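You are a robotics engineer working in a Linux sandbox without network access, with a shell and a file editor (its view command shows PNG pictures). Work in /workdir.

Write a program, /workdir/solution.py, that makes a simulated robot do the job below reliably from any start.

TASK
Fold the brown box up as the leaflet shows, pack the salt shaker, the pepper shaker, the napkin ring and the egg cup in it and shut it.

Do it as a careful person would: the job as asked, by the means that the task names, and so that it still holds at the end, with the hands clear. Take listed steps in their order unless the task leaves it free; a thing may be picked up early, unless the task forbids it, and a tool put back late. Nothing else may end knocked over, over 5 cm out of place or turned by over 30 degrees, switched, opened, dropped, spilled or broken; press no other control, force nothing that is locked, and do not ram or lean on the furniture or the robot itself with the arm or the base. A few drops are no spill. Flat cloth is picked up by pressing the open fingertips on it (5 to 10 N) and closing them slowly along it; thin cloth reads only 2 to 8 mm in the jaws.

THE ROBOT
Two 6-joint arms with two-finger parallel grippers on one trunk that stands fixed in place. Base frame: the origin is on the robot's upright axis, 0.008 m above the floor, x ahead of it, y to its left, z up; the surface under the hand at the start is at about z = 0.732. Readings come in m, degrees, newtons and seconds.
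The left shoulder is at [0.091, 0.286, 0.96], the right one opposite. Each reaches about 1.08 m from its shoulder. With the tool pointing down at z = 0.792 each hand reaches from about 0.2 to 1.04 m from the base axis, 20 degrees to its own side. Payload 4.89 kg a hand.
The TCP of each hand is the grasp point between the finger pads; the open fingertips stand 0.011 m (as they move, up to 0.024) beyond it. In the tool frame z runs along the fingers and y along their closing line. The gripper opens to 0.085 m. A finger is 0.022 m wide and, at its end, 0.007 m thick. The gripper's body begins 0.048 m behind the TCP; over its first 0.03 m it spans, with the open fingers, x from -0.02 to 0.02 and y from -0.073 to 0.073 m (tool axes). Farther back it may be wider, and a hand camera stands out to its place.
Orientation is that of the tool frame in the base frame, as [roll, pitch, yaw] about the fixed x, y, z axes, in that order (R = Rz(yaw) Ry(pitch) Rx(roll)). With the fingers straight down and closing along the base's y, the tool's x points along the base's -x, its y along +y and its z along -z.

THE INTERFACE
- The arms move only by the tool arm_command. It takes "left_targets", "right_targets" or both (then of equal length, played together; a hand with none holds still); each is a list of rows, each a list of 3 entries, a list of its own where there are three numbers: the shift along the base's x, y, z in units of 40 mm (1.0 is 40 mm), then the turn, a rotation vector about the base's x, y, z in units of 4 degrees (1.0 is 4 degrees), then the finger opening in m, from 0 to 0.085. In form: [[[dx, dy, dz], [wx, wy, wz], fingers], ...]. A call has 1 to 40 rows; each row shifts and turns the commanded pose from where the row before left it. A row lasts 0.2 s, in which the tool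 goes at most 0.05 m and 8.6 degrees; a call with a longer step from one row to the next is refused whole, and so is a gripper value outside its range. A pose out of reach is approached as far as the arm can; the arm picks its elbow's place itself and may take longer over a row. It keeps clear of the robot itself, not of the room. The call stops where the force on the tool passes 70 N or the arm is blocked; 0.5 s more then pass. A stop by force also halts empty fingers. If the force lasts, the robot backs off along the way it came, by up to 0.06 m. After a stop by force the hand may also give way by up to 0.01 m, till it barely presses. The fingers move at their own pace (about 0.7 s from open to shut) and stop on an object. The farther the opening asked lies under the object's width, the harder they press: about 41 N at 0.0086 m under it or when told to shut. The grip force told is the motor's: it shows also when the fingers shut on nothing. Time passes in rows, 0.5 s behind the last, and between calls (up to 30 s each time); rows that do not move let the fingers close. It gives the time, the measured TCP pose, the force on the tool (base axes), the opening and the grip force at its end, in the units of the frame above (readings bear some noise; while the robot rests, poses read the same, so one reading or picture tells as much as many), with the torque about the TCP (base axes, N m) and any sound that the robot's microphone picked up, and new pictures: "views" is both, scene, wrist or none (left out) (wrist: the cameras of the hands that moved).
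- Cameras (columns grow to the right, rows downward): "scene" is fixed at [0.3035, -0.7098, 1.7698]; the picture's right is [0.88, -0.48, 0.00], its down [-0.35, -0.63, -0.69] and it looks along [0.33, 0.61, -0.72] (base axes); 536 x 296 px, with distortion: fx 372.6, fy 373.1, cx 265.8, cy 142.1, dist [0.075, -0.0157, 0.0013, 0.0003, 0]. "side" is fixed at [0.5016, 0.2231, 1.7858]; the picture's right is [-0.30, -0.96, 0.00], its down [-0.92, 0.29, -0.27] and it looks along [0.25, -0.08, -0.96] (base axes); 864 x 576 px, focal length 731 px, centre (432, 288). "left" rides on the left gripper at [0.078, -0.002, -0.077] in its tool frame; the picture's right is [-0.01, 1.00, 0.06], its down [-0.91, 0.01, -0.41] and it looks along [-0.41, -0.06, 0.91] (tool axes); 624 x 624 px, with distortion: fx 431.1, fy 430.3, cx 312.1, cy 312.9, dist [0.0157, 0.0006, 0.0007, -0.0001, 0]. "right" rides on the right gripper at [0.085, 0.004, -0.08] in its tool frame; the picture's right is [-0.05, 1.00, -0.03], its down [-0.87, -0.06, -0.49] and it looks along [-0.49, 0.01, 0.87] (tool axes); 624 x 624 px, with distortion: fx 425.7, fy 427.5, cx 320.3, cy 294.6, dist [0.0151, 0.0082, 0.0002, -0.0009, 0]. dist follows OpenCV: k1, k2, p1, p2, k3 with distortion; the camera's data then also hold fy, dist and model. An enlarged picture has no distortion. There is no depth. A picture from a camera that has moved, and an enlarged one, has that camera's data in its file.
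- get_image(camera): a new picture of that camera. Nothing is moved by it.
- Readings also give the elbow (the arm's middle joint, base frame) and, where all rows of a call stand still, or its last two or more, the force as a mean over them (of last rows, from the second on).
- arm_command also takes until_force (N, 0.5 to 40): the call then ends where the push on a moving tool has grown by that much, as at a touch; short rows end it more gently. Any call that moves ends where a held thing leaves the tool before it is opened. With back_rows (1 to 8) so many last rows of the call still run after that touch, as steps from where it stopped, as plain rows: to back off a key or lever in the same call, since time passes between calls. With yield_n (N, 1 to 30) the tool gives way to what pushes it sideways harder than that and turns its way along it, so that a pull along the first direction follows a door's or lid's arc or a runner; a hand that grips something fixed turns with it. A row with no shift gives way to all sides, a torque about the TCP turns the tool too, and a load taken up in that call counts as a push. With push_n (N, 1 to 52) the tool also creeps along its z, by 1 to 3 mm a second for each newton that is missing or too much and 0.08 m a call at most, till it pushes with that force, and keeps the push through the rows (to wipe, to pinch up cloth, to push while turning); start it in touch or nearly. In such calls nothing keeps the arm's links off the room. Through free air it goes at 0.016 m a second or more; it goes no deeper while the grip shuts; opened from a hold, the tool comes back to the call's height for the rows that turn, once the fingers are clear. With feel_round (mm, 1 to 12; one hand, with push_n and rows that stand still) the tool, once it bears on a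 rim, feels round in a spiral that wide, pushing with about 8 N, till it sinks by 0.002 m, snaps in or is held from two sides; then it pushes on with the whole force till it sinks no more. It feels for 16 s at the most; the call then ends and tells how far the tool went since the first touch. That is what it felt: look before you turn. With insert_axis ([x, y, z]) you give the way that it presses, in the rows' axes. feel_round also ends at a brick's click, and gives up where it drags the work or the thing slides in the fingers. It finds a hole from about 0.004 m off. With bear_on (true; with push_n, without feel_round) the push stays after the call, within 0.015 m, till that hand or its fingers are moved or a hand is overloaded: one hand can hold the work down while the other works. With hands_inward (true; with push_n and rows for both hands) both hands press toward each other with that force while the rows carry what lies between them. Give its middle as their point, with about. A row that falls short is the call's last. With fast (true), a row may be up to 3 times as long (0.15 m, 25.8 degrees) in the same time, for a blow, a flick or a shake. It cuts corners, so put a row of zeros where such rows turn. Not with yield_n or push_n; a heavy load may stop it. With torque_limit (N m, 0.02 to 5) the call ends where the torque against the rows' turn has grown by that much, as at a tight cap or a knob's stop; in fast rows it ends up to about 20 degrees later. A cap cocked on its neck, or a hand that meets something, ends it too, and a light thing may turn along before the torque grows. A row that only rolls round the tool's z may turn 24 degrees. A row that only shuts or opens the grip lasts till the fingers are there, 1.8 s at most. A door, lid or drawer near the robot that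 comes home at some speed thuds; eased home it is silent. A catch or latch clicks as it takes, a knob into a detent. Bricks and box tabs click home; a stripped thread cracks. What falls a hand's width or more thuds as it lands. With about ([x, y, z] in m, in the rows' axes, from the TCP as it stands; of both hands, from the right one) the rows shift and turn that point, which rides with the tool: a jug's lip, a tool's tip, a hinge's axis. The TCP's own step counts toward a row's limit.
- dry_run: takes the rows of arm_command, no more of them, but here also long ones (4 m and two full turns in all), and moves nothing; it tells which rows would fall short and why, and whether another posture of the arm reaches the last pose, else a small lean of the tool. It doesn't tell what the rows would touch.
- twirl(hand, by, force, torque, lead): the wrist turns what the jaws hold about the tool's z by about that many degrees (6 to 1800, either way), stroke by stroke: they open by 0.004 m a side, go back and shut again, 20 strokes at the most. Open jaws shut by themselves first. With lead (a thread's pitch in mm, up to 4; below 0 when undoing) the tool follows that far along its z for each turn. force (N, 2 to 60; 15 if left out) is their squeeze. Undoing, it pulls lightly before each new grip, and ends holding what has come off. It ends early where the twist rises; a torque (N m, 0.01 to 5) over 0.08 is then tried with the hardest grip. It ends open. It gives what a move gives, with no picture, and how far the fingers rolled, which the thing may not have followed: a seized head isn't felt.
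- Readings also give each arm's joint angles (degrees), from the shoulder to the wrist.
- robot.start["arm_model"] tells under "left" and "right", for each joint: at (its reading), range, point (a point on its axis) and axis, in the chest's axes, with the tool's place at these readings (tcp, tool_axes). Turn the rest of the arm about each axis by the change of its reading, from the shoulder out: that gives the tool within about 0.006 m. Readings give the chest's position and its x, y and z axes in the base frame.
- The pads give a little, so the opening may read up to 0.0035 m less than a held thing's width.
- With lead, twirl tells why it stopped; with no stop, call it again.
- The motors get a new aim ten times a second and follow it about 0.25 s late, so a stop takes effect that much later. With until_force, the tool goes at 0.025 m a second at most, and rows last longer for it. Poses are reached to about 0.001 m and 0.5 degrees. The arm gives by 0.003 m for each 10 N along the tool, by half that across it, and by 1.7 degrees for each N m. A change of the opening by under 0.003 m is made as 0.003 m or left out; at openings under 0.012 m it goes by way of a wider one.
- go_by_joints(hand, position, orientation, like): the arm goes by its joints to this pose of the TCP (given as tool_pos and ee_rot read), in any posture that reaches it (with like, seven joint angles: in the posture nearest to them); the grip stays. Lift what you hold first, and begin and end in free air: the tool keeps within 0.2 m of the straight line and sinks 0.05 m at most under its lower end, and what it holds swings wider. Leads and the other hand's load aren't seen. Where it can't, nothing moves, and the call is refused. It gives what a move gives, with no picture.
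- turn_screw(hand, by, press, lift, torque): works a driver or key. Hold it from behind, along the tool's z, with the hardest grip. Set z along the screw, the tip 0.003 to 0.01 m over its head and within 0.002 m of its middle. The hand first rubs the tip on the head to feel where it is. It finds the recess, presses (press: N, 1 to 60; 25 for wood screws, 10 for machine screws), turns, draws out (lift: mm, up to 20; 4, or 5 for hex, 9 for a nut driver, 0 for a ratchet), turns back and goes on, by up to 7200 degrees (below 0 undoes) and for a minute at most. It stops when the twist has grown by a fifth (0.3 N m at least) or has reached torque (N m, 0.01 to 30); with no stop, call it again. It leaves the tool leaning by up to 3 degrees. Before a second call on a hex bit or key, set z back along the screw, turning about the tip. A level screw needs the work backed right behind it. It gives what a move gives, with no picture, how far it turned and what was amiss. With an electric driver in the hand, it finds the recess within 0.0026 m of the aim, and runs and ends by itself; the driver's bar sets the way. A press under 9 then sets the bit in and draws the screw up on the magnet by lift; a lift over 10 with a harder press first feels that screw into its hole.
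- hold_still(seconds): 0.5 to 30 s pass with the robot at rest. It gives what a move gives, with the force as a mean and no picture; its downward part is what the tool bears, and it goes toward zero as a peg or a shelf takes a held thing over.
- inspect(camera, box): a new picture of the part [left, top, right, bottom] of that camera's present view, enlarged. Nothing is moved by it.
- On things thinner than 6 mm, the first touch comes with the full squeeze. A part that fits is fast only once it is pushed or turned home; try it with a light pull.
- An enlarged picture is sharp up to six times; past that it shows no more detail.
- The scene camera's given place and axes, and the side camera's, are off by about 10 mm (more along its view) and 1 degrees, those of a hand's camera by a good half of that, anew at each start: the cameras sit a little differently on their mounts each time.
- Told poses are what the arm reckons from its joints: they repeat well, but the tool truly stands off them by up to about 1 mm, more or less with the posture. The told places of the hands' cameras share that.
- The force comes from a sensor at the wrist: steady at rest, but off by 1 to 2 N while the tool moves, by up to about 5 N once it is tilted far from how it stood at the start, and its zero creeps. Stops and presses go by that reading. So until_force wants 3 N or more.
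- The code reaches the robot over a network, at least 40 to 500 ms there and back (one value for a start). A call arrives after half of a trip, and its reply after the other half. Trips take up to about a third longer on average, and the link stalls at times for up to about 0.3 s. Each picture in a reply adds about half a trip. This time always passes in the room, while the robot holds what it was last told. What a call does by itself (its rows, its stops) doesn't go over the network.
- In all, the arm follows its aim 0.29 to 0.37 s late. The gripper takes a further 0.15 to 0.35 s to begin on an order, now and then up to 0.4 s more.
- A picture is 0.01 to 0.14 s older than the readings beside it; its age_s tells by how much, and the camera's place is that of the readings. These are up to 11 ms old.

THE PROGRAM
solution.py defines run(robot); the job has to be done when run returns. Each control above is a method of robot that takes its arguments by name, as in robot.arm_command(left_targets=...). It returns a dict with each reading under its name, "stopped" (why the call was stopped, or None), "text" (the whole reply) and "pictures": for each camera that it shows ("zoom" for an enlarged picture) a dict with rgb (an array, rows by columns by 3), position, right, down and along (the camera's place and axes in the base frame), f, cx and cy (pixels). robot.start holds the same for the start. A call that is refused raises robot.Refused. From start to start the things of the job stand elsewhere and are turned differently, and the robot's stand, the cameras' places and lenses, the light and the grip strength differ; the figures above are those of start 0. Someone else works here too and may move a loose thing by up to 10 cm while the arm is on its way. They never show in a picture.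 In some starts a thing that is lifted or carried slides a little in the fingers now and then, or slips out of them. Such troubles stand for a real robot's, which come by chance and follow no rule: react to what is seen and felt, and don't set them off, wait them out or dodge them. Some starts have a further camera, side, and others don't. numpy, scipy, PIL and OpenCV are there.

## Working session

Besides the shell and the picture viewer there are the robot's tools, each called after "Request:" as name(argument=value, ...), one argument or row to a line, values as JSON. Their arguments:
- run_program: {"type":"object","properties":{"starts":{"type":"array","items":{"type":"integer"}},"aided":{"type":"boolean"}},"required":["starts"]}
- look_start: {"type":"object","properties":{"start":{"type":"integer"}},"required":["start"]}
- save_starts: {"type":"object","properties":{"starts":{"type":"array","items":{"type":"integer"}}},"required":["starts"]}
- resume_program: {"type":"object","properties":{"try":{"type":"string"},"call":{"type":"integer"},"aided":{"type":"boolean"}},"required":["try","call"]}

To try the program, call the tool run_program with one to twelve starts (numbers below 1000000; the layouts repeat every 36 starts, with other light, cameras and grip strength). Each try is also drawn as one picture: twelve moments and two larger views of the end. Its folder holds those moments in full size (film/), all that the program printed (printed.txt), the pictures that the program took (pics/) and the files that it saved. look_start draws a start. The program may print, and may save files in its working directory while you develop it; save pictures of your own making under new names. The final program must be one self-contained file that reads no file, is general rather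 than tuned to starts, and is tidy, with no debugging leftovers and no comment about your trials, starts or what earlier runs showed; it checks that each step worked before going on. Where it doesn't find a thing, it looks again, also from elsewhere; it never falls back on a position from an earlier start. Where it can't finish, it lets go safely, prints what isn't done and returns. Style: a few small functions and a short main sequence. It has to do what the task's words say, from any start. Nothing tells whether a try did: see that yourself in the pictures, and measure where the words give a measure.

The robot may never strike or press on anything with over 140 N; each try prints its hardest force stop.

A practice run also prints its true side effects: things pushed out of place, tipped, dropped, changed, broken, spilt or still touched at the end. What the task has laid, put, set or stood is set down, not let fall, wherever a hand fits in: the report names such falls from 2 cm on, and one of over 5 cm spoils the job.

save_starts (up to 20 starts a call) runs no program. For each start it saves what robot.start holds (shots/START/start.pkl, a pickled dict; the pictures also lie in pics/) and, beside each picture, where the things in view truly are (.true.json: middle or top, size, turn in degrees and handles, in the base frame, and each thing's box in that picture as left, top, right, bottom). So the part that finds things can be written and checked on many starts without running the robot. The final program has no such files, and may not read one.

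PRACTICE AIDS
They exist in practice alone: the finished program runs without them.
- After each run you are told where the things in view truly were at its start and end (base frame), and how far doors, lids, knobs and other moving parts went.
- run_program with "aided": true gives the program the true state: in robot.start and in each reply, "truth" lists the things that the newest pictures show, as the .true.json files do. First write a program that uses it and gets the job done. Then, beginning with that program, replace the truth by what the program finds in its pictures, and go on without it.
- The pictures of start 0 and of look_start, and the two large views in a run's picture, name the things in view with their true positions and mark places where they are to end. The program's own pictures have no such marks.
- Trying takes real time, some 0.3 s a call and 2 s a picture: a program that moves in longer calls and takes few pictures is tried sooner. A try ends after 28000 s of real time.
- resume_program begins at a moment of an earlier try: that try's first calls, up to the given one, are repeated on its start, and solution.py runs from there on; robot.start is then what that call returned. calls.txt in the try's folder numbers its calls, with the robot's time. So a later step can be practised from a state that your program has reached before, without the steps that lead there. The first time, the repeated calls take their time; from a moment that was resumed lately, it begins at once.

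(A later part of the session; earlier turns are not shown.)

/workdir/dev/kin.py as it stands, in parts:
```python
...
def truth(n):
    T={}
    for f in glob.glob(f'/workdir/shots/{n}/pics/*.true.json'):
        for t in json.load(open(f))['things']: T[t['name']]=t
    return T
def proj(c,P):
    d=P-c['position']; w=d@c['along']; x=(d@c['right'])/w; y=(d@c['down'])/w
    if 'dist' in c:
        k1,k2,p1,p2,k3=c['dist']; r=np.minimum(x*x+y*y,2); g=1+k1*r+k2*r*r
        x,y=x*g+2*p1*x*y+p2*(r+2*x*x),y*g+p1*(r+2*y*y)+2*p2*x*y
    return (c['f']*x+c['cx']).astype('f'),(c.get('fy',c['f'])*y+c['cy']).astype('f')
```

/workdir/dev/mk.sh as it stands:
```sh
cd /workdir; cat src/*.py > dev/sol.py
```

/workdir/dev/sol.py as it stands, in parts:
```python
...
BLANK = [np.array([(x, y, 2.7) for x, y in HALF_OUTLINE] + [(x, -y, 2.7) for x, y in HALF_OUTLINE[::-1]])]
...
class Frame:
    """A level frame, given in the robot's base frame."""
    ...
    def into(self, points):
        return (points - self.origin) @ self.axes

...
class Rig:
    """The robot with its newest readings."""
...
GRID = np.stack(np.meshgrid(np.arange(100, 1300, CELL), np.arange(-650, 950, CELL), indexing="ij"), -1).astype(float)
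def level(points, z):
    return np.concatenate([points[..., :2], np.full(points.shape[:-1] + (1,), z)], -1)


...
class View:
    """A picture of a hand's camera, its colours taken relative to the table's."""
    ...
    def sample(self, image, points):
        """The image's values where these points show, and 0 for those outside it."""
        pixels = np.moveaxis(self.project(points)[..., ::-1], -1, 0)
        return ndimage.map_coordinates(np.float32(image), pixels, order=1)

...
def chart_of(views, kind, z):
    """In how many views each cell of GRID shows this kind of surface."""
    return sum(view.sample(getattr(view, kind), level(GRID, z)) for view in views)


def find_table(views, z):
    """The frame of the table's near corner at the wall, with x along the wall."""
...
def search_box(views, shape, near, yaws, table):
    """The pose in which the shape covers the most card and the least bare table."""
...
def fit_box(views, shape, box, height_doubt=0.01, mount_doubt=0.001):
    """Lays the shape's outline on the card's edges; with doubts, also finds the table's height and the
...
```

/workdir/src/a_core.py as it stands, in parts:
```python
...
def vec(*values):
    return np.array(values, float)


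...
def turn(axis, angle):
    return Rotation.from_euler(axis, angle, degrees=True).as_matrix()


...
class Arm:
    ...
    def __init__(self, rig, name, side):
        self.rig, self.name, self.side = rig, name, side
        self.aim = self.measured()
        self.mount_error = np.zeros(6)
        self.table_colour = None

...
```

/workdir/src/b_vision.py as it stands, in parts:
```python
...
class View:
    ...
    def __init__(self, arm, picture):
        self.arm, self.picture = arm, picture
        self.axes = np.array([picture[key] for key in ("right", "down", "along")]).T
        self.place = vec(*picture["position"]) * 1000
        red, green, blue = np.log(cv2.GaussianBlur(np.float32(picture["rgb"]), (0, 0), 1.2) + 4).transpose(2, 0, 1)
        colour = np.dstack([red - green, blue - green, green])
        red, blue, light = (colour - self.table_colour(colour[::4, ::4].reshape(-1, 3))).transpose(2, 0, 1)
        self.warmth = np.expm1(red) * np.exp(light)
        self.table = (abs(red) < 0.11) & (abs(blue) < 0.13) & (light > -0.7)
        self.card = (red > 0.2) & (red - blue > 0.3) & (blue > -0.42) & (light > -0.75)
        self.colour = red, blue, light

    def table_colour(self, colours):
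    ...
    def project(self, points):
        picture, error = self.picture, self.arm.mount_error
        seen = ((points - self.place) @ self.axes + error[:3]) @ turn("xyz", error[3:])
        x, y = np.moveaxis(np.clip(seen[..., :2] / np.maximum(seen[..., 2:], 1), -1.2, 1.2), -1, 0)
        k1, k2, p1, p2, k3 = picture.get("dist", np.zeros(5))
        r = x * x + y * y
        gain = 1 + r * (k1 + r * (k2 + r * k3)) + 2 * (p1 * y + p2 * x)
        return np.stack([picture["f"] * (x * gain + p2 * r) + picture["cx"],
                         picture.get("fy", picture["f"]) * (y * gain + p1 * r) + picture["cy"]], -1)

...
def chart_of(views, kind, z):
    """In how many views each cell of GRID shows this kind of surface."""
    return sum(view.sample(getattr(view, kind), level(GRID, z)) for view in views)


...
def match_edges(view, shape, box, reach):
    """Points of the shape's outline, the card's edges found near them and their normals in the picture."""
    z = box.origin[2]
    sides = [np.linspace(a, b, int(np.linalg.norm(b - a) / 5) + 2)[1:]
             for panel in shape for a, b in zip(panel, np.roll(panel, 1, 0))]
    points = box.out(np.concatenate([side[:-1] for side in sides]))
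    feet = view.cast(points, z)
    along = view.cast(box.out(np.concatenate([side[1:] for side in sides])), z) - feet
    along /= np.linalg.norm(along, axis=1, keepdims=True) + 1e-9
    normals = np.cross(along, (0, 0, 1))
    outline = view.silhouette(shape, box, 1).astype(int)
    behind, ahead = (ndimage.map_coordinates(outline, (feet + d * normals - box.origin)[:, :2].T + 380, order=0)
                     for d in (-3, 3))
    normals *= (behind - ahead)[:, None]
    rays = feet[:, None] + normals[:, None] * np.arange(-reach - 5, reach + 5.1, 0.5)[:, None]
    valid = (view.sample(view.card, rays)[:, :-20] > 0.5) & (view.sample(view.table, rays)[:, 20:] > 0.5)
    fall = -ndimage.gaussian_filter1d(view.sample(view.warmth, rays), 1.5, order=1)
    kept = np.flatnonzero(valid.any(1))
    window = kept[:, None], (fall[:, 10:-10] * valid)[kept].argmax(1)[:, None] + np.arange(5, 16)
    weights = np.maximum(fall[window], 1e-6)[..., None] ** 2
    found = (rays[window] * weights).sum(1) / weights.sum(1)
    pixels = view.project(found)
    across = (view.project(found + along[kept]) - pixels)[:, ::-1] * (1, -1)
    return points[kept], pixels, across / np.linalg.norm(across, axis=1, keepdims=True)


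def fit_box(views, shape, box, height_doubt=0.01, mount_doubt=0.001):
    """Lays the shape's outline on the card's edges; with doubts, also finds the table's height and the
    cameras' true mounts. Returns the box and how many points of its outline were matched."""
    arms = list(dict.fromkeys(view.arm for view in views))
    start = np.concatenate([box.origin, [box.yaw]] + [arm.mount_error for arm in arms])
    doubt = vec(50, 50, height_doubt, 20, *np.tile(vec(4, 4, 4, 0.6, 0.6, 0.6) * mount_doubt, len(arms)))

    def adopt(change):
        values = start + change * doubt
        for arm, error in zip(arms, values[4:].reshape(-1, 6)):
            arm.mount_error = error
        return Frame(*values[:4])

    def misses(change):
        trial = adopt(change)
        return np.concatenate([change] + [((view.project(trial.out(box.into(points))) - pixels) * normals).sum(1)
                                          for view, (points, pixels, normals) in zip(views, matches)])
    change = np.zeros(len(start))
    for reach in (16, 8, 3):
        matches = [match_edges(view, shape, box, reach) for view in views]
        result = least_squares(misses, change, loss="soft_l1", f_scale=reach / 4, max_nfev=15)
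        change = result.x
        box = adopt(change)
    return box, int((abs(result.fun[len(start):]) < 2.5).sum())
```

Request:
run_program(
  starts=[21,30,6,11],
  aided=true,
)

```text
start 21: the program ran to its end; ended at 12 s after 9 calls; force stops 0; side effects: none; picture: runs/032_start21/film.png
truly, at the start (base frame, m): brown box middle [0.599, 0.188, 0.734], turned -128.0 degrees; salt shaker middle [0.623, 0.464, 0.754], turned 22.0 degrees; brown box inside top [0.6, 0.187, 0.736], turned -128.0 degrees; pepper shaker middle [0.912, 0.434, 0.754], turned -87.0 degrees; napkin ring middle [0.761, 0.539, 0.747], turned 179.0 degrees; egg cup middle [0.769, 0.467, 0.752], turned 148.0 degrees; brown box right back ear middle [0.614, 0.026, 0.734], turned to 0.0 degrees (shut 90.0, open 0.0); brown box right side middle [0.526, 0.095, 0.734], turned to 0.0 degrees (shut 90.0, open 0.0); brown box right lid wing middle [0.709, -0.036, 0.734], turned to 0.0 degrees (shut 90.0, open 0.0); brown box back wall middle [0.688, 0.118, 0.734], turned to -0.0 degrees (shut 90.0, open 0.0); brown box right front ear middle [0.438, 0.165, 0.734], turned to -0.0 degrees (shut 90.0, open 0.0); brown box inner wall middle [0.464, 0.295, 0.734], turned to -0.0 degrees (shut 90.0, open 0.0); brown box lid middle [0.773, 0.051, 0.734], turned to 0.0 degrees (shut 90.0, open 0.0); brown box wall top middle [0.487, 0.277, 0.734], turned to -0.0 degrees (shut 90.0, open 0.0); brown box front wall middle [0.51, 0.258, 0.734], turned to -0.0 degrees (shut 90.0, open 0.0); brown box left front ear middle [0.584, 0.35, 0.734], turned to -0.0 degrees (shut 90.0, open 0.0)
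truly, at the end (base frame, m): brown box middle [0.599, 0.188, 0.734], turned -128.0 degrees; salt shaker middle [0.623, 0.464, 0.754], turned 22.0 degrees; brown box inside top [0.6, 0.187, 0.736], turned -128.0 degrees; pepper shaker middle [0.912, 0.434, 0.754], turned -87.0 degrees; napkin ring middle [0.761, 0.539, 0.747], turned 179.0 degrees; egg cup middle [0.769, 0.467, 0.752], turned 148.0 degrees; brown box back wall middle [0.688, 0.118, 0.734], turned to -0.0 degrees (shut 90.0, open 0.0); brown box right side middle [0.526, 0.095, 0.734], turned to 0.0 degrees (shut 90.0, open 0.0); brown box front wall middle [0.51, 0.258, 0.734], turned to -0.0 degrees (shut 90.0, open 0.0); brown box left side middle [0.672, 0.281, 0.734], turned to 0.0 degrees (shut 90.0, open 0.0); brown box right back ear middle [0.614, 0.026, 0.734], turned to 0.0 degrees (shut 90.0, open 0.0); brown box wall top middle [0.487, 0.277, 0.734], turned to -0.0 degrees (shut 90.0, open 0.0); brown box right front ear middle [0.438, 0.165, 0.734], turned to -0.0 degrees (shut 90.0, open 0.0); brown box left back ear middle [0.761, 0.211, 0.734], turned to 0.0 degrees (shut 90.0, open 0.0); brown box right lid wing middle [0.709, -0.036, 0.734], turned to 0.0 degrees (shut 90.0, open 0.0); brown box left front ear middle [0.584, 0.35, 0.734], turned to -0.0 degrees (shut 90.0, open 0.0)
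truly, parts that move: brown box right back ear turns from 90 (shut) to 0 (open) degrees: 0 at the start, 0 to 0 on the way, 0 at the end; brown box right side turns from 90 (shut) to 0 (open) degrees: 0 at the start, 0 to 0 on the way, 0 at the end; brown box right lid wing turns from 90 (shut) to 0 (open) degrees: 0 at the start, 0 to 0 on the way, 0 at the end; brown box back wall turns from 90 (shut) to 0 (open) degrees: -0 at the start, -0 to -0 on the way, -0 at the end; brown box right front ear turns from 90 (shut) to 0 (open) degrees: -0 at the start, -0 to -0 on the way, -0 at the end; brown box inner wall turns from 90 (shut) to 0 (open) degrees: -0 at the start, -0 to -0 on the way, -0 at the end; brown box lid turns from 90 (shut) to 0 (open) degrees: 0 at the start, 0 to 0 on the way, 0 at the end; brown box wall top turns from 90 (shut) to 0 (open) degrees: -0 at the start, -0 to -0 on the way, -0 at the end

start 30: the program ran to its end; ended at 14 s after 9 calls; force stops 0; side effects: none; picture: runs/032_start30/film.png
truly, at the start (base frame, m): brown box middle [0.8, -0.104, 0.74], turned 165.0 degrees; salt shaker middle [0.939, 0.167, 0.76], turned -116.0 degrees; brown box inside top [0.799, -0.105, 0.742], turned 165.0 degrees; pepper shaker middle [0.866, 0.284, 0.76], turned -157.0 degrees; napkin ring middle [1.041, 0.118, 0.753], turned 62.0 degrees; egg cup middle [0.68, 0.21, 0.76], turned -93.0 degrees; brown box right back ear middle [0.657, -0.183, 0.74], turned to 0.0 degrees (shut 90.0, open 0.0); brown box right side middle [0.685, -0.074, 0.74], turned to 0.0 degrees (shut 90.0, open 0.0); brown box right lid wing middle [0.639, -0.294, 0.74], turned to 0.0 degrees (shut 90.0, open 0.0); brown box right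 front ear middle [0.714, 0.035, 0.74], turned to -0.0 degrees (shut 90.0, open 0.0); brown box back wall middle [0.771, -0.213, 0.74], turned to -0.0 degrees (shut 90.0, open 0.0); brown box lid middle [0.744, -0.318, 0.74], turned to 0.0 degrees (shut 90.0, open 0.0); brown box inner wall middle [0.843, 0.063, 0.74], turned to -0.0 degrees (shut 90.0, open 0.0); brown box lid flap middle [0.718, -0.418, 0.74], turned to 0.0 degrees (shut 90.0, open 0.0); brown box front wall middle [0.828, 0.006, 0.74], turned to -0.0 degrees (shut 90.0, open 0.0); brown box wall top middle [0.836, 0.035, 0.74], turned to -0.0 degrees (shut 90.0, open 0.0)
truly, at the end (base frame, m): brown box middle [0.8, -0.104, 0.74], turned 165.0 degrees; salt shaker middle [0.939, 0.167, 0.76], turned -116.0 degrees; brown box inside top [0.799, -0.105, 0.742], turned 165.0 degrees; pepper shaker middle [0.866, 0.284, 0.76], turned -157.0 degrees; napkin ring middle [1.041, 0.118, 0.753], turned 62.0 degrees; egg cup middle [0.68, 0.21, 0.76], turned -93.0 degrees; brown box right back ear middle [0.657, -0.183, 0.74], turned to 0.0 degrees (shut 90.0, open 0.0); brown box right side middle [0.685, -0.074, 0.74], turned to 0.0 degrees (shut 90.0, open 0.0); brown box right lid wing middle [0.639, -0.294, 0.74], turned to 0.0 degrees (shut 90.0, open 0.0); brown box right front ear middle [0.714, 0.035, 0.74], turned to -0.0 degrees (shut 90.0, open 0.0); brown box back wall middle [0.771, -0.213, 0.74], turned to -0.0 degrees (shut 90.0, open 0.0); brown box lid middle [0.744, -0.318, 0.74], turned to 0.0 degrees (shut 90.0, open 0.0)
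truly, parts that move: brown box right back ear turns from 90 (shut) to 0 (open) degrees: 0 at the start, 0 to 0 on the way, 0 at the end; brown box right side turns from 90 (shut) to 0 (open) degrees: 0 at the start, 0 to 0 on the way, 0 at the end; brown box right lid wing turns from 90 (shut) to 0 (open) degrees: 0 at the start, 0 to 0 on the way, 0 at the end; brown box right front ear turns from 90 (shut) to 0 (open) degrees: -0 at the start, -0 to -0 on the way, -0 at the end; brown box back wall turns from 90 (shut) to 0 (open) degrees: -0 at the start, -0 to -0 on the way, -0 at the end; brown box lid turns from 90 (shut) to 0 (open) degrees: 0 at the start, 0 to 0 on the way, 0 at the end; brown box inner wall turns from 90 (shut) to 0 (open) degrees: -0 at the start, -0 to -0 on the way, -0 at the end; brown box lid flap turns from 90 (shut) to 0 (open) degrees: 0 at the start, 0 to 0 on the way, 0 at the end

start 6: the program ran to its end; ended at 13 s after 9 calls; force stops 0; side effects: none; picture: runs/032_start6/film.png
truly, at the start (base frame, m): brown box middle [0.791, -0.065, 0.749], turned 171.0 degrees; salt shaker middle [0.906, 0.216, 0.768], turned -48.0 degrees; brown box inside top [0.791, -0.067, 0.751], turned 171.0 degrees; pepper shaker middle [0.695, 0.27, 0.768], turned -36.0 degrees; napkin ring middle [0.847, 0.303, 0.762], turned 51.0 degrees; egg cup middle [0.693, 0.192, 0.768], turned -101.0 degrees; brown box right side middle [0.675, -0.047, 0.749], turned to 0.0 degrees (shut 90.0, open 0.0); brown box right back ear middle [0.657, -0.158, 0.749], turned to 0.0 degrees (shut 90.0, open 0.0); brown box right front ear middle [0.692, 0.064, 0.749], turned to -0.0 degrees (shut 90.0, open 0.0); brown box right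 lid wing middle [0.65, -0.271, 0.749], turned to 0.0 degrees (shut 90.0, open 0.0); brown box back wall middle [0.774, -0.177, 0.749], turned to -0.0 degrees (shut 90.0, open 0.0); brown box front wall middle [0.809, 0.047, 0.749], turned to -0.0 degrees (shut 90.0, open 0.0); brown box lid middle [0.757, -0.284, 0.749], turned to 0.0 degrees (shut 90.0, open 0.0); brown box wall top middle [0.814, 0.076, 0.749], turned to -0.0 degrees (shut 90.0, open 0.0); brown box inner wall middle [0.818, 0.105, 0.749], turned to -0.0 degrees (shut 90.0, open 0.0)
truly, at the end (base frame, m): brown box middle [0.791, -0.065, 0.749], turned 171.0 degrees; salt shaker middle [0.906, 0.216, 0.768], turned -48.0 degrees; brown box inside top [0.791, -0.067, 0.751], turned 171.0 degrees; pepper shaker middle [0.695, 0.27, 0.768], turned -36.0 degrees; napkin ring middle [0.847, 0.303, 0.762], turned 51.0 degrees; egg cup middle [0.693, 0.192, 0.768], turned -101.0 degrees; brown box right back ear middle [0.657, -0.158, 0.749], turned to 0.0 degrees (shut 90.0, open 0.0); brown box right lid wing middle [0.65, -0.271, 0.749], turned to 0.0 degrees (shut 90.0, open 0.0); brown box right front ear middle [0.692, 0.064, 0.749], turned to -0.0 degrees (shut 90.0, open 0.0); brown box right side middle [0.675, -0.047, 0.749], turned to 0.0 degrees (shut 90.0, open 0.0); brown box back wall middle [0.774, -0.177, 0.749], turned to -0.0 degrees (shut 90.0, open 0.0); brown box lid middle [0.757, -0.284, 0.749], turned to 0.0 degrees (shut 90.0, open 0.0); brown box inner wall middle [0.818, 0.105, 0.749], turned to -0.0 degrees (shut 90.0, open 0.0); brown box wall top middle [0.814, 0.076, 0.749], turned to -0.0 degrees (shut 90.0, open 0.0)
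truly, parts that move: brown box right side turns from 90 (shut) to 0 (open) degrees: 0 at the start, 0 to 0 on the way, 0 at the end; brown box right back ear turns from 90 (shut) to 0 (open) degrees: 0 at the start, 0 to 0 on the way, 0 at the end; brown box right front ear turns from 90 (shut) to 0 (open) degrees: -0 at the start, -0 to -0 on the way, -0 at the end; brown box right lid wing turns from 90 (shut) to 0 (open) degrees: 0 at the start, 0 to 0 on the way, 0 at the end; brown box back wall turns from 90 (shut) to 0 (open) degrees: -0 at the start, -0 to -0 on the way, -0 at the end; brown box front wall turns from 90 (shut) to 0 (open) degrees: -0 at the start, -0 to -0 on the way, -0 at the end; brown box lid turns from 90 (shut) to 0 (open) degrees: 0 at the start, 0 to 0 on the way, 0 at the end; brown box wall top turns from 90 (shut) to 0 (open) degrees: -0 at the start, -0 to -0 on the way, -0 at the end

start 11: the program ran to its end; ended at 12 s after 9 calls; force stops 0; side effects: none; picture: runs/032_start11/film.png
truly, at the start (base frame, m): brown box middle [0.562, 0.27, 0.734], turned 114.0 degrees; salt shaker middle [0.685, 0.624, 0.752], turned 135.0 degrees; brown box inside top [0.56, 0.269, 0.736], turned 114.0 degrees; pepper shaker middle [0.437, 0.553, 0.752], turned 100.0 degrees; napkin ring middle [0.62, 0.567, 0.747], turned 159.0 degrees; egg cup middle [0.765, 0.496, 0.753], turned 72.0 degrees; brown box right side middle [0.513, 0.377, 0.734], turned to 0.0 degrees (shut 90.0, open 0.0); brown box right front ear middle [0.616, 0.424, 0.734], turned to -0.0 degrees (shut 90.0, open 0.0); brown box left back ear middle [0.508, 0.116, 0.734], turned to 0.0 degrees (shut 90.0, open 0.0); brown box left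 lid wing middle [0.401, 0.079, 0.734], turned to 0.0 degrees (shut 90.0, open 0.0); brown box right back ear middle [0.41, 0.331, 0.734], turned to 0.0 degrees (shut 90.0, open 0.0); brown box back wall middle [0.458, 0.223, 0.734], turned to -0.0 degrees (shut 90.0, open 0.0); brown box lid middle [0.36, 0.179, 0.734], turned to 0.0 degrees (shut 90.0, open 0.0); brown box left side middle [0.61, 0.162, 0.734], turned to -0.0 degrees (shut 90.0, open 0.0); brown box lid flap middle [0.266, 0.136, 0.734], turned to -0.0 degrees (shut 90.0, open 0.0); brown box front wall middle [0.665, 0.316, 0.734], turned to -0.0 degrees (shut 90.0, open 0.0)
truly, at the end (base frame, m): brown box middle [0.562, 0.27, 0.734], turned 114.0 degrees; salt shaker middle [0.685, 0.624, 0.752], turned 135.0 degrees; brown box inside top [0.56, 0.269, 0.736], turned 114.0 degrees; pepper shaker middle [0.437, 0.553, 0.752], turned 100.0 degrees; napkin ring middle [0.62, 0.567, 0.747], turned 159.0 degrees; egg cup middle [0.765, 0.496, 0.753], turned 72.0 degrees; brown box left side middle [0.61, 0.162, 0.734], turned to -0.0 degrees (shut 90.0, open 0.0); brown box left back ear middle [0.508, 0.116, 0.734], turned to 0.0 degrees (shut 90.0, open 0.0); brown box left front ear middle [0.713, 0.209, 0.734], turned to -0.0 degrees (shut 90.0, open 0.0); brown box back wall middle [0.458, 0.223, 0.734], turned to -0.0 degrees (shut 90.0, open 0.0); brown box front wall middle [0.665, 0.316, 0.734], turned to -0.0 degrees (shut 90.0, open 0.0); folded grey jeans middle [0.823, -0.248, 0.771], turned -76.0 degrees; brown box wall top middle [0.692, 0.329, 0.734], turned to -0.0 degrees (shut 90.0, open 0.0); brown box inner wall middle [0.719, 0.341, 0.734], turned to -0.0 degrees (shut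 90.0, open 0.0)
truly, parts that move: brown box right side turns from 90 (shut) to 0 (open) degrees: 0 at the start, 0 to 0 on the way, 0 at the end; brown box right front ear turns from 90 (shut) to 0 (open) degrees: -0 at the start, -0 to -0 on the way, -0 at the end; brown box left back ear turns from 90 (shut) to 0 (open) degrees: 0 at the start, 0 to 0 on the way, 0 at the end; brown box left lid wing turns from 90 (shut) to 0 (open) degrees: 0 at the start, 0 to 0 on the way, 0 at the end; brown box right back ear turns from 90 (shut) to 0 (open) degrees: 0 at the start, 0 to 0 on the way, 0 at the end; brown box back wall turns from 90 (shut) to 0 (open) degrees: -0 at the start, -0 to -0 on the way, -0 at the end; brown box lid turns from 90 (shut) to 0 (open) degrees: 0 at the start, 0 to 0 on the way, 0 at the end; brown box left side turns from 90 (shut) to 0 (open) degrees: -0 at the start, -0 to -0 on the way, -0 at the end
```

```bash
cd /workdir && ls runs/032_start21/pics | head -40 | tr '\n' ' '; cat > dev/off.py <<'EOF'
from sol import *
from proxy import load
import pickle,time,types,glob,sys
poses=np.load('/workdir/dev/poses.npy')
def surveyed(folder,**kw):
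    R=load(folder); rig=Rig(types.SimpleNamespace(start=R[0][2])); n=int(folder.split('start')[1])%36
    V=[View(getattr(rig,r[1]['camera']),r[2]['pictures'][r[1]['camera']]) for r in [r for r in R if r[0]=='get_image'][:6]]
    tb=Frame(*poses[n,:2]*1000,R[0][4]['brown box']['foot_top_z'][0]*1000,np.degrees(poses[n,2]))
    return R,rig,V,tb
def err(b,tb): return np.r_[b.origin-tb.origin,(b.yaw-tb.yaw+180)%360-180]
EOF
cat > dev/t.py <<'EOF'
from off import *
rows=[]
for f in sorted(glob.glob('../runs/032*')):
    R,rig,V,tb=surveyed(f); t0=time.time()
    tab=find_table(V,740); b=search_box(V,BLANK,tab,range(-180,180,4),tab); b,n=fit_box(V,BLANK,b,15,1); print(f,err(b,tb),n,rig.left.mount_error,rig.right.mount_error,time.time()-t0)
    b.origin[2]=tb.origin[2]; b,n=fit_box(V,BLANK,b,.01,1); print(err(b,tb),n,rig.left.mount_error,rig.right.mount_error,tab.origin,tab.yaw)
    print(*[(err(c,tb)[[0,1,3]].round(1).tolist(),k) for v in V for c,k in [fit_box([v],BLANK,b)]])
    G=level(GRID,b.origin[2]); S=np.array([np.dstack([v.sample(v.picture['rgb'][...,k],G) for k in range(3)]) for v in V]); im=np.take_along_axis(S,S[...,1:2].argmax(0)[None],0)[0]
    m=np.dstack([chart_of(V,'card',b.origin[2])>.5,chart_of(V,'table',b.origin[2])>.5,(tab.into(G)[...,0]<0)|(tab.into(G)[...,1]>0)])*200
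    rows.append(np.vstack([im[::-1,::-1],m[::-1,::-1]]))
cv2.imwrite('a.png',np.vstack([np.hstack(rows),cv2.resize(np.hstack([v.picture['rgb'] for v in V]),(1280,213),interpolation=cv2.INTER_AREA)])[...,::-1])
EOF
cd dev; python t.py
```

```text
000_left.json 000_left.png 000_right.json 000_right.png 000_scene.json 000_scene.png 000_side.json 000_side.png 002_left.json 002_left.png 003_right.json 003_right.png 006_left.json 006_left.png 007_right.json 007_right.png 010_left.json 010_left.png 011_right.json 011_right.png ../runs/032_start11 [-0.3 -0.2  2.3  0.1] 891 [-0.9  1.7  3.   0.2 -0.3 -0.1] [ 0.  -8.  -3.4  0.2  0.2  0.4] 0.5561432838439941
[-0.3 -0.2  0.   0.1] 890 [-1.2  3.   1.   0.2 -0.3 -0.1] [ 0.2 -7.2 -5.3  0.3  0.3  0.4] [173.  659.9 740. ] 13.0
([-0.7, -0.3, 0.1], 254) ([-0.4, -0.4, 0.1], 105) ([0.3, 0.1, -0.0], 151) ([-0.3, -0.2, 0.1], 0) ([-0.1, -0.1, 0.2], 133) ([-0.5, -0.3, -0.0], 245)
../runs/032_start21 [ 0.2 -1.4  1.8  0. ] 1170 [5.4 0.5 0.8 0.2 0.7 0.5] [-4.5 -0.9  4.   0.7 -0.2  1. ] 0.5991802215576172
[ 0.1 -1.4  0.   0. ] 1170 [ 5.7  1.4 -0.8  0.2  0.7  0.5] [-4.6 -0.3  2.4  0.7 -0.2  1. ] [295.9 589.2 740. ] 3.5
([-0.3, -1.3, 0.1], 268) ([-0.3, -1.0, -0.2], 118) ([0.1, -2.0, 0.2], 188) ([0.2, -0.5, -0.0], 102) ([1.0, -2.0, -0.1], 236) ([0.3, -0.6, -0.1], 258)
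../runs/032_start30 [-0.3  0.4  5.   0. ] 1173 [ -2.7  -7.2 -18.6   0.2   0.4   0.4] [-2.5  2.3  9.9 -0.5  0.5 -0.2] 0.5658271312713623
[-0.3  0.4  0.   0. ] 1173 [ -2.6  -5.1 -23.    0.2   0.4   0.4] [-2.   4.3  5.3 -0.5  0.5 -0.2] [487.  487.3 740. ] -12.5
([-0.3, 0.6, 0.1], 122) ([-0.5, -0.0, 0.0], 246) ([-0.2, 0.5, -0.0], 69) ([-0.2, 0.3, 0.1], 312) ([-0.3, 0.6, -0.1], 278) ([-0.5, 0.1, 0.1], 154)
../runs/032_start6 [-1.   0.   0.5  0.2] 1183 [-3.2  2.6 -3.1 -0.   0.1  0.1] [-4.9  1.2  3.3 -0.3 -0.2 -0.3] 0.5575273036956787
[-1.   0.   0.   0.2] 1183 [-3.3  2.8 -3.6 -0.   0.1  0.1] [-5.   1.5  2.8 -0.3 -0.2 -0.3] [453.  533.9 740. ] -10.0
([-1.4, 0.5, -0.0], 160) ([-1.3, -0.3, 0.2], 255) ([-0.7, 1.4, -0.1], 135) ([-0.9, -0.6, 0.3], 246) ([-0.9, 1.1, -0.0], 263) ([-1.3, -1.3, 0.2], 133)[ WARN:0@4.945] global loadsave.cpp:1063 imwrite_ Unsupported depth image for selected encoder is fallbacked to CV_8U.
```

View /workdir/dev/a.png

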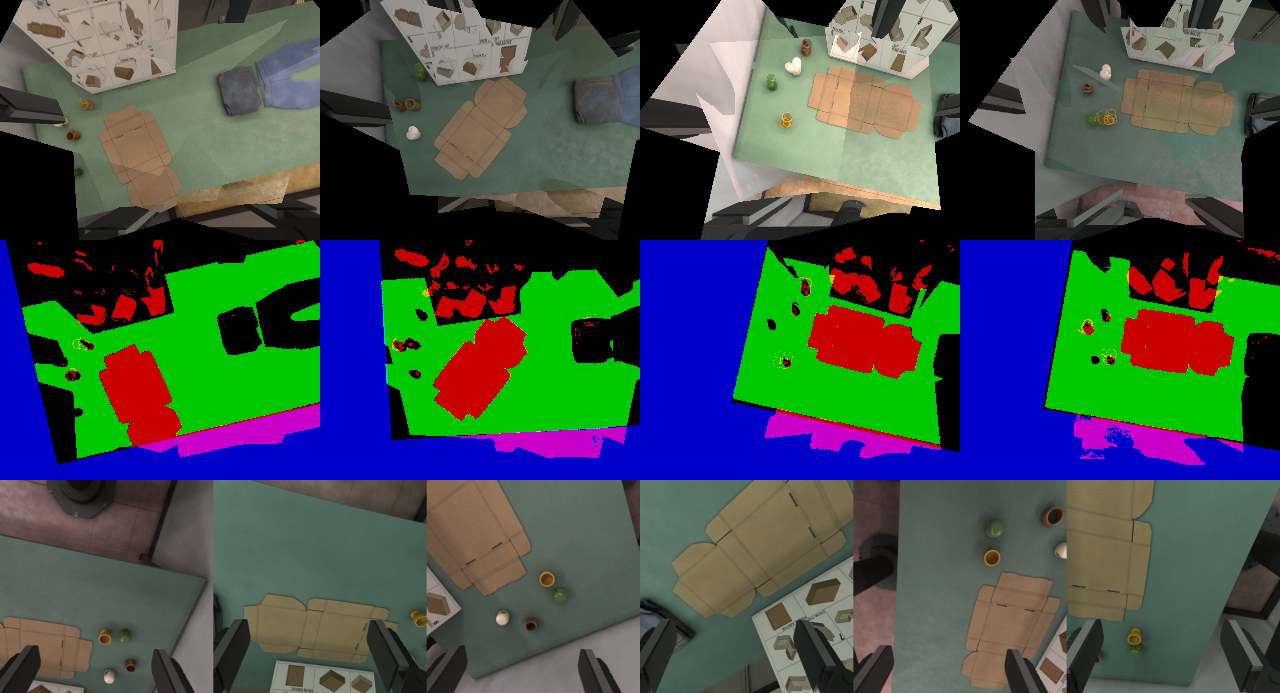

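```bash
cd /workdir
cat > dev/t.py <<'EOF'
from kin import *
out=[]
for i in range(36):
    for k in('scene','side'):
        c=pickle.load(open(f'/workdir/shots/{i}/start.pkl','rb'))['pictures'][k]; H,W=c['rgb'].shape[:2]
        u,v=proj(c,np.array([.05,0,.9]))
        m=min(u,v,W-u,H-v)/H
        im=c['rgb'].copy()
        for x in (.1,.2):
            for z in (.74,.96): cv2.circle(im,tuple(int(a) for a in proj(c,np.array([x,0,z]))),2,(255,0,0),-1)
        out.append((m,cv2.resize(im,(600,360))))
out.sort(key=lambda a:-a[0]); cv2.imwrite('a.png',np.hstack([o[1] for o in out[:2]])[...,::-1])
EOF
cd dev; python t.py
```

```text
(no output)
```

View /workdir/dev/a.png

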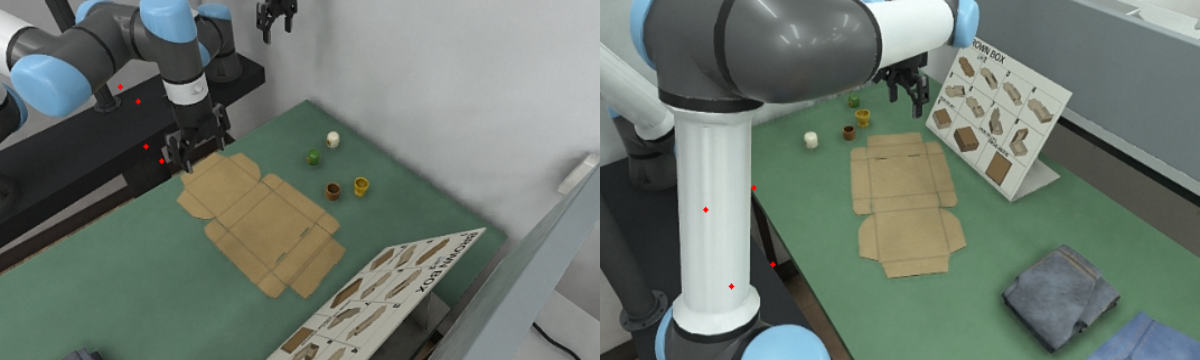

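```bash
cd /workdir
python - <<'EOF'
import re
p='src/b_vision.py'; s=open(p).read()
s=s.replace('''        self.table = (abs(red) < 0.11) & (abs(blue) < 0.13) & (light > -0.7)
        self.card = (red > 0.2) & (red - blue > 0.3) & (blue > -0.42) & (light > -0.75)
        self.colour = red, blue, light
''','''        self.masks = {
            "table": (abs(red) < 0.11) & (abs(blue) < 0.13) & (light > -0.7),
            "card": (red > 0.2) & (red - blue > 0.3) & (blue > -0.42) & (light > -0.75),
            "salt shaker": (red > 0.11) & (abs(red - blue - 0.21) < 0.13) & (light > -0.2),
            "pepper shaker": (red < 0.1) & (red + blue < -0.25),
            "napkin ring": (red > 0.32) & (red - light > 0.85) & (blue > -0.1 - red),
            "egg cup": (red > 0.25) & (blue < -0.1 - red) & (light > -0.9)}
''')
s=s.replace('view.sample(getattr(view, kind), level','view.sample(view.masks[kind], level')
s=s.replace('''    valid = (view.sample(view.card, rays)[:, :-20] > 0.5) & (view.sample(view.table, rays)[:, 20:] > 0.5)
''','''    card, table = (view.sample(view.masks[kind], rays) > 0.5 for kind in ("card", "table"))
    valid = card[:, :-20] & table[:, 20:]
''')
s=s.replace('@ turn("xyz", error[3:])','@ turn("xyz", error[3:6]) * (1, 1, 1 + error[6])').replace('0.6, 0.6, 0.6) * mount','0.6, 0.6, 0.6, 0.01) * mount').replace('vec(4, 4, 4, 0.6','vec(4, 4, 8, 0.6').replace('reshape(-1, 6)','reshape(-1, 7)')
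s+='''# ---------------------------------------------------------------- seeing the things

THINGS = {"salt shaker": 19, "pepper shaker": 19, "napkin ring": 14, "egg cup": 23}  # heights of their middles


def find_thing(views, name, table, near=None):
    """The foot of the thing, as the best blob of its colour that has table about it; None if there is none."""
    z = table.origin[2] + THINGS[name]
    x, y, _ = np.moveaxis(table.into(level(GRID, z)), -1, 0)
    scores = []
    for view in views:
        own, bare = chart_of([view], name, z), chart_of([view], "table", z)
        blob = ndimage.gaussian_filter(own, 2.5) - ndimage.gaussian_filter(own, 7)
        scores.append(blob * np.clip(4 * ndimage.gaussian_filter(bare, 6) - 0.4, 0, 1))
    allowed = (x > 10) & (y < -20) & (near is None or np.linalg.norm(GRID - near[:2], axis=-1) < 140)
    cell = np.unravel_index((sum(scores) * allowed).argmax(), x.shape)
    seen = [view for view, score in zip(views, scores) if score[cell] > 0.2]
    if not seen:
        return None
    middle = vec(*GRID[cell], z)
    view = min(seen, key=lambda view: np.linalg.norm((view.place - middle)[:2]))
    offsets = level(np.moveaxis(np.mgrid[-40:41, -40:41], 0, -1), 0)
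    own = ndimage.binary_opening(view.sample(view.masks[name], middle + offsets) > 0.5, np.ones((3, 3)))
    labels, count = ndimage.label(ndimage.binary_closing(own, iterations=2))
    if count:
        hull = cv2.moments(cv2.convexHull(np.float32(offsets[labels == np.bincount(labels[labels > 0]).argmax(), :2])))
        middle[:2] += vec(hull["m10"], hull["m01"]) / max(hull["m00"], 1)
    return level(middle, table.origin[2])


'''
open(p,'w').write(s)
p='src/a_core.py'; s=open(p).read(); s=s.replace('np.zeros(6)','np.zeros(7)  # shift, turn and focal scale, in the camera\'s axes'); open(p,'w').write(s)
EOF
sh dev/mk.sh; cat > dev/t.py <<'EOF'
from off import *
from kin import truth
TB=np.load('tables.npy'); crops=[]
for i in [*range(36),46,49,54,66,68,82,85,90]:
    s=pickle.load(open(f'/workdir/shots/{i}/start.pkl','rb')); T=truth(i); rig=Rig(types.SimpleNamespace(start=s)); tab=Frame(*TB[i%36]); tab.origin[2]=T['brown box']['foot_top_z'][0]*1000
    v=View(rig.left,s['pictures']['left']); o=[]
    for n in THINGS:
        p=find_thing([v],n,tab); t=np.array(T[n]['centre'])*1000; u,w=v.project(t).astype(int); vis=30<u<594 and 30<w<594
        e=99 if p is None else int(np.linalg.norm((p-t)[:2])); o.append(e if vis else '(%d)'%e)
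        if vis and (e>15 or i%6==0):
            c=v.picture['rgb'][w-30:w+30,u-30:u+30]; m=sum(v.masks[k][w-30:w+30,u-30:u+30,None]*np.array(col) for k,col in zip(THINGS,[(255,255,255),(0,255,0),(255,0,0),(255,255,0)]))
            crops.append(cv2.resize(np.uint8(np.vstack([c,m.clip(0,255)])),None,fx=1.3,fy=1.3))
    print(i,*o,end=' | ')
crops+=[crops[0]*0]*(-len(crops)%16); cv2.imwrite('a.png',np.vstack([np.hstack(crops[k:k+16]) for k in range(0,len(crops),16)])[...,::-1])
for f in sorted(glob.glob('../runs/032*')):
    R,rig,V,tb=surveyed(f)
    tab=find_table(V,740); b=search_box(V,BLANK,tab,range(-180,180,4),tab); b,n=fit_box(V,BLANK,b,15,1); print('\n',err(b,tb),*[a.mount_error*[1,1,1,1,1,1,100] for a in rig.arms])
    tab=find_table(V,b.origin[2]); print(*[(find_thing(V,n,tab)-np.array(R[-1][4][n]['centre'])*1000)[:2] for n in THINGS])
EOF
cd dev; python t.py
```

```text
0 43 (10) 13 25 | 1 12 8 8 13 | 2 17 8 5 17 | 3 9 2 6 32 | 4 9 12 20 7 | 5 19 10 13 13 | 6 (6) 7 11 27 | 7 7 7 2 12 | 8 5 (6) 13 13 | 9 2 6 6 10 | 10 3 (99) 7 6 | 11 9 4 3 6 | 12 (42) 6 10 6 | 13 8 2 2 4 | 14 34 14 8 10 | 15 5 2 5 15 | 16 (17) 3 10 (99) | 17 13 2 15 21 | 18 10 13 9 10 | 19 3 11 3 14 | 20 6 2 (32) (39) | 21 13 (26) 5 6 | 22 5 2 4 16 | 23 7 11 16 4 | 24 20 6 4 28 | 25 (99) (4) 5 (99) | 26 10 5 7 25 | 27 3 3 2 4 | 28 1 3 8 (1) | 29 9 3 14 6 | 30 18 6 (361) 14 | 31 (28) 1 3 15 | 32 15 10 (11) 8 | 33 3 7 8 99 | 34 (99) (14) 7 (41) | 35 18 15 (13) 17 | 46 4 (16) 4 3 | 49 (6) (1) 3 6 | 54 13 (99) (4) 16 | 66 10 6 5 4 | 68 10 7 9 7 | 82 29 (99) 6 6 | 85 (582) (11) 7 7 | 90 19 (12) 19 13 | 
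 [-0.5 -0.2  0.2  0. ] [-2.   0.2 -9.6  0.5 -0.4 -0.1  2.4] [ 0.2 -4.7  2.4 -0.   0.3  0.4 -1.5]
[ 367.4 -514.2] [  4.9 -27.2] [-2.1 -7.8] [-0.4  1.7]

 [ 0.2 -1.4  6.3 -0. ] [ 5.2 -0.1  9.8  0.   0.7  0.5 -1. ] [-4.  -4.1  1.3  0.9 -0.1  1.   1.4]
[ 316.5 -491.4] [-0.1 -3.3] [ 0.6 -3.3] [ 0.4 -3.2]

 [-0.3  0.4  1.2  0. ] [ -2.7  -5.9 -24.2   0.2   0.4   0.4   0.4] [-2.2  6.6 15.5 -0.8  0.5 -0.2 -1.9]
[ 1.8 -0.9] [-21.   -6.6] [-13.7   6.9] [ 3.3 -1. ]

 [-1.   0.1  1.2  0.2] [-3.4  2.5 -2.7 -0.   0.1  0.1  0. ] [-5.3  3.8 12.7 -0.6 -0.2 -0.3 -1.8]
[-11.5  -1.3] [ 0.4 -0.4] [-1.2 -0.2] [ 2.8 -1.3]
```

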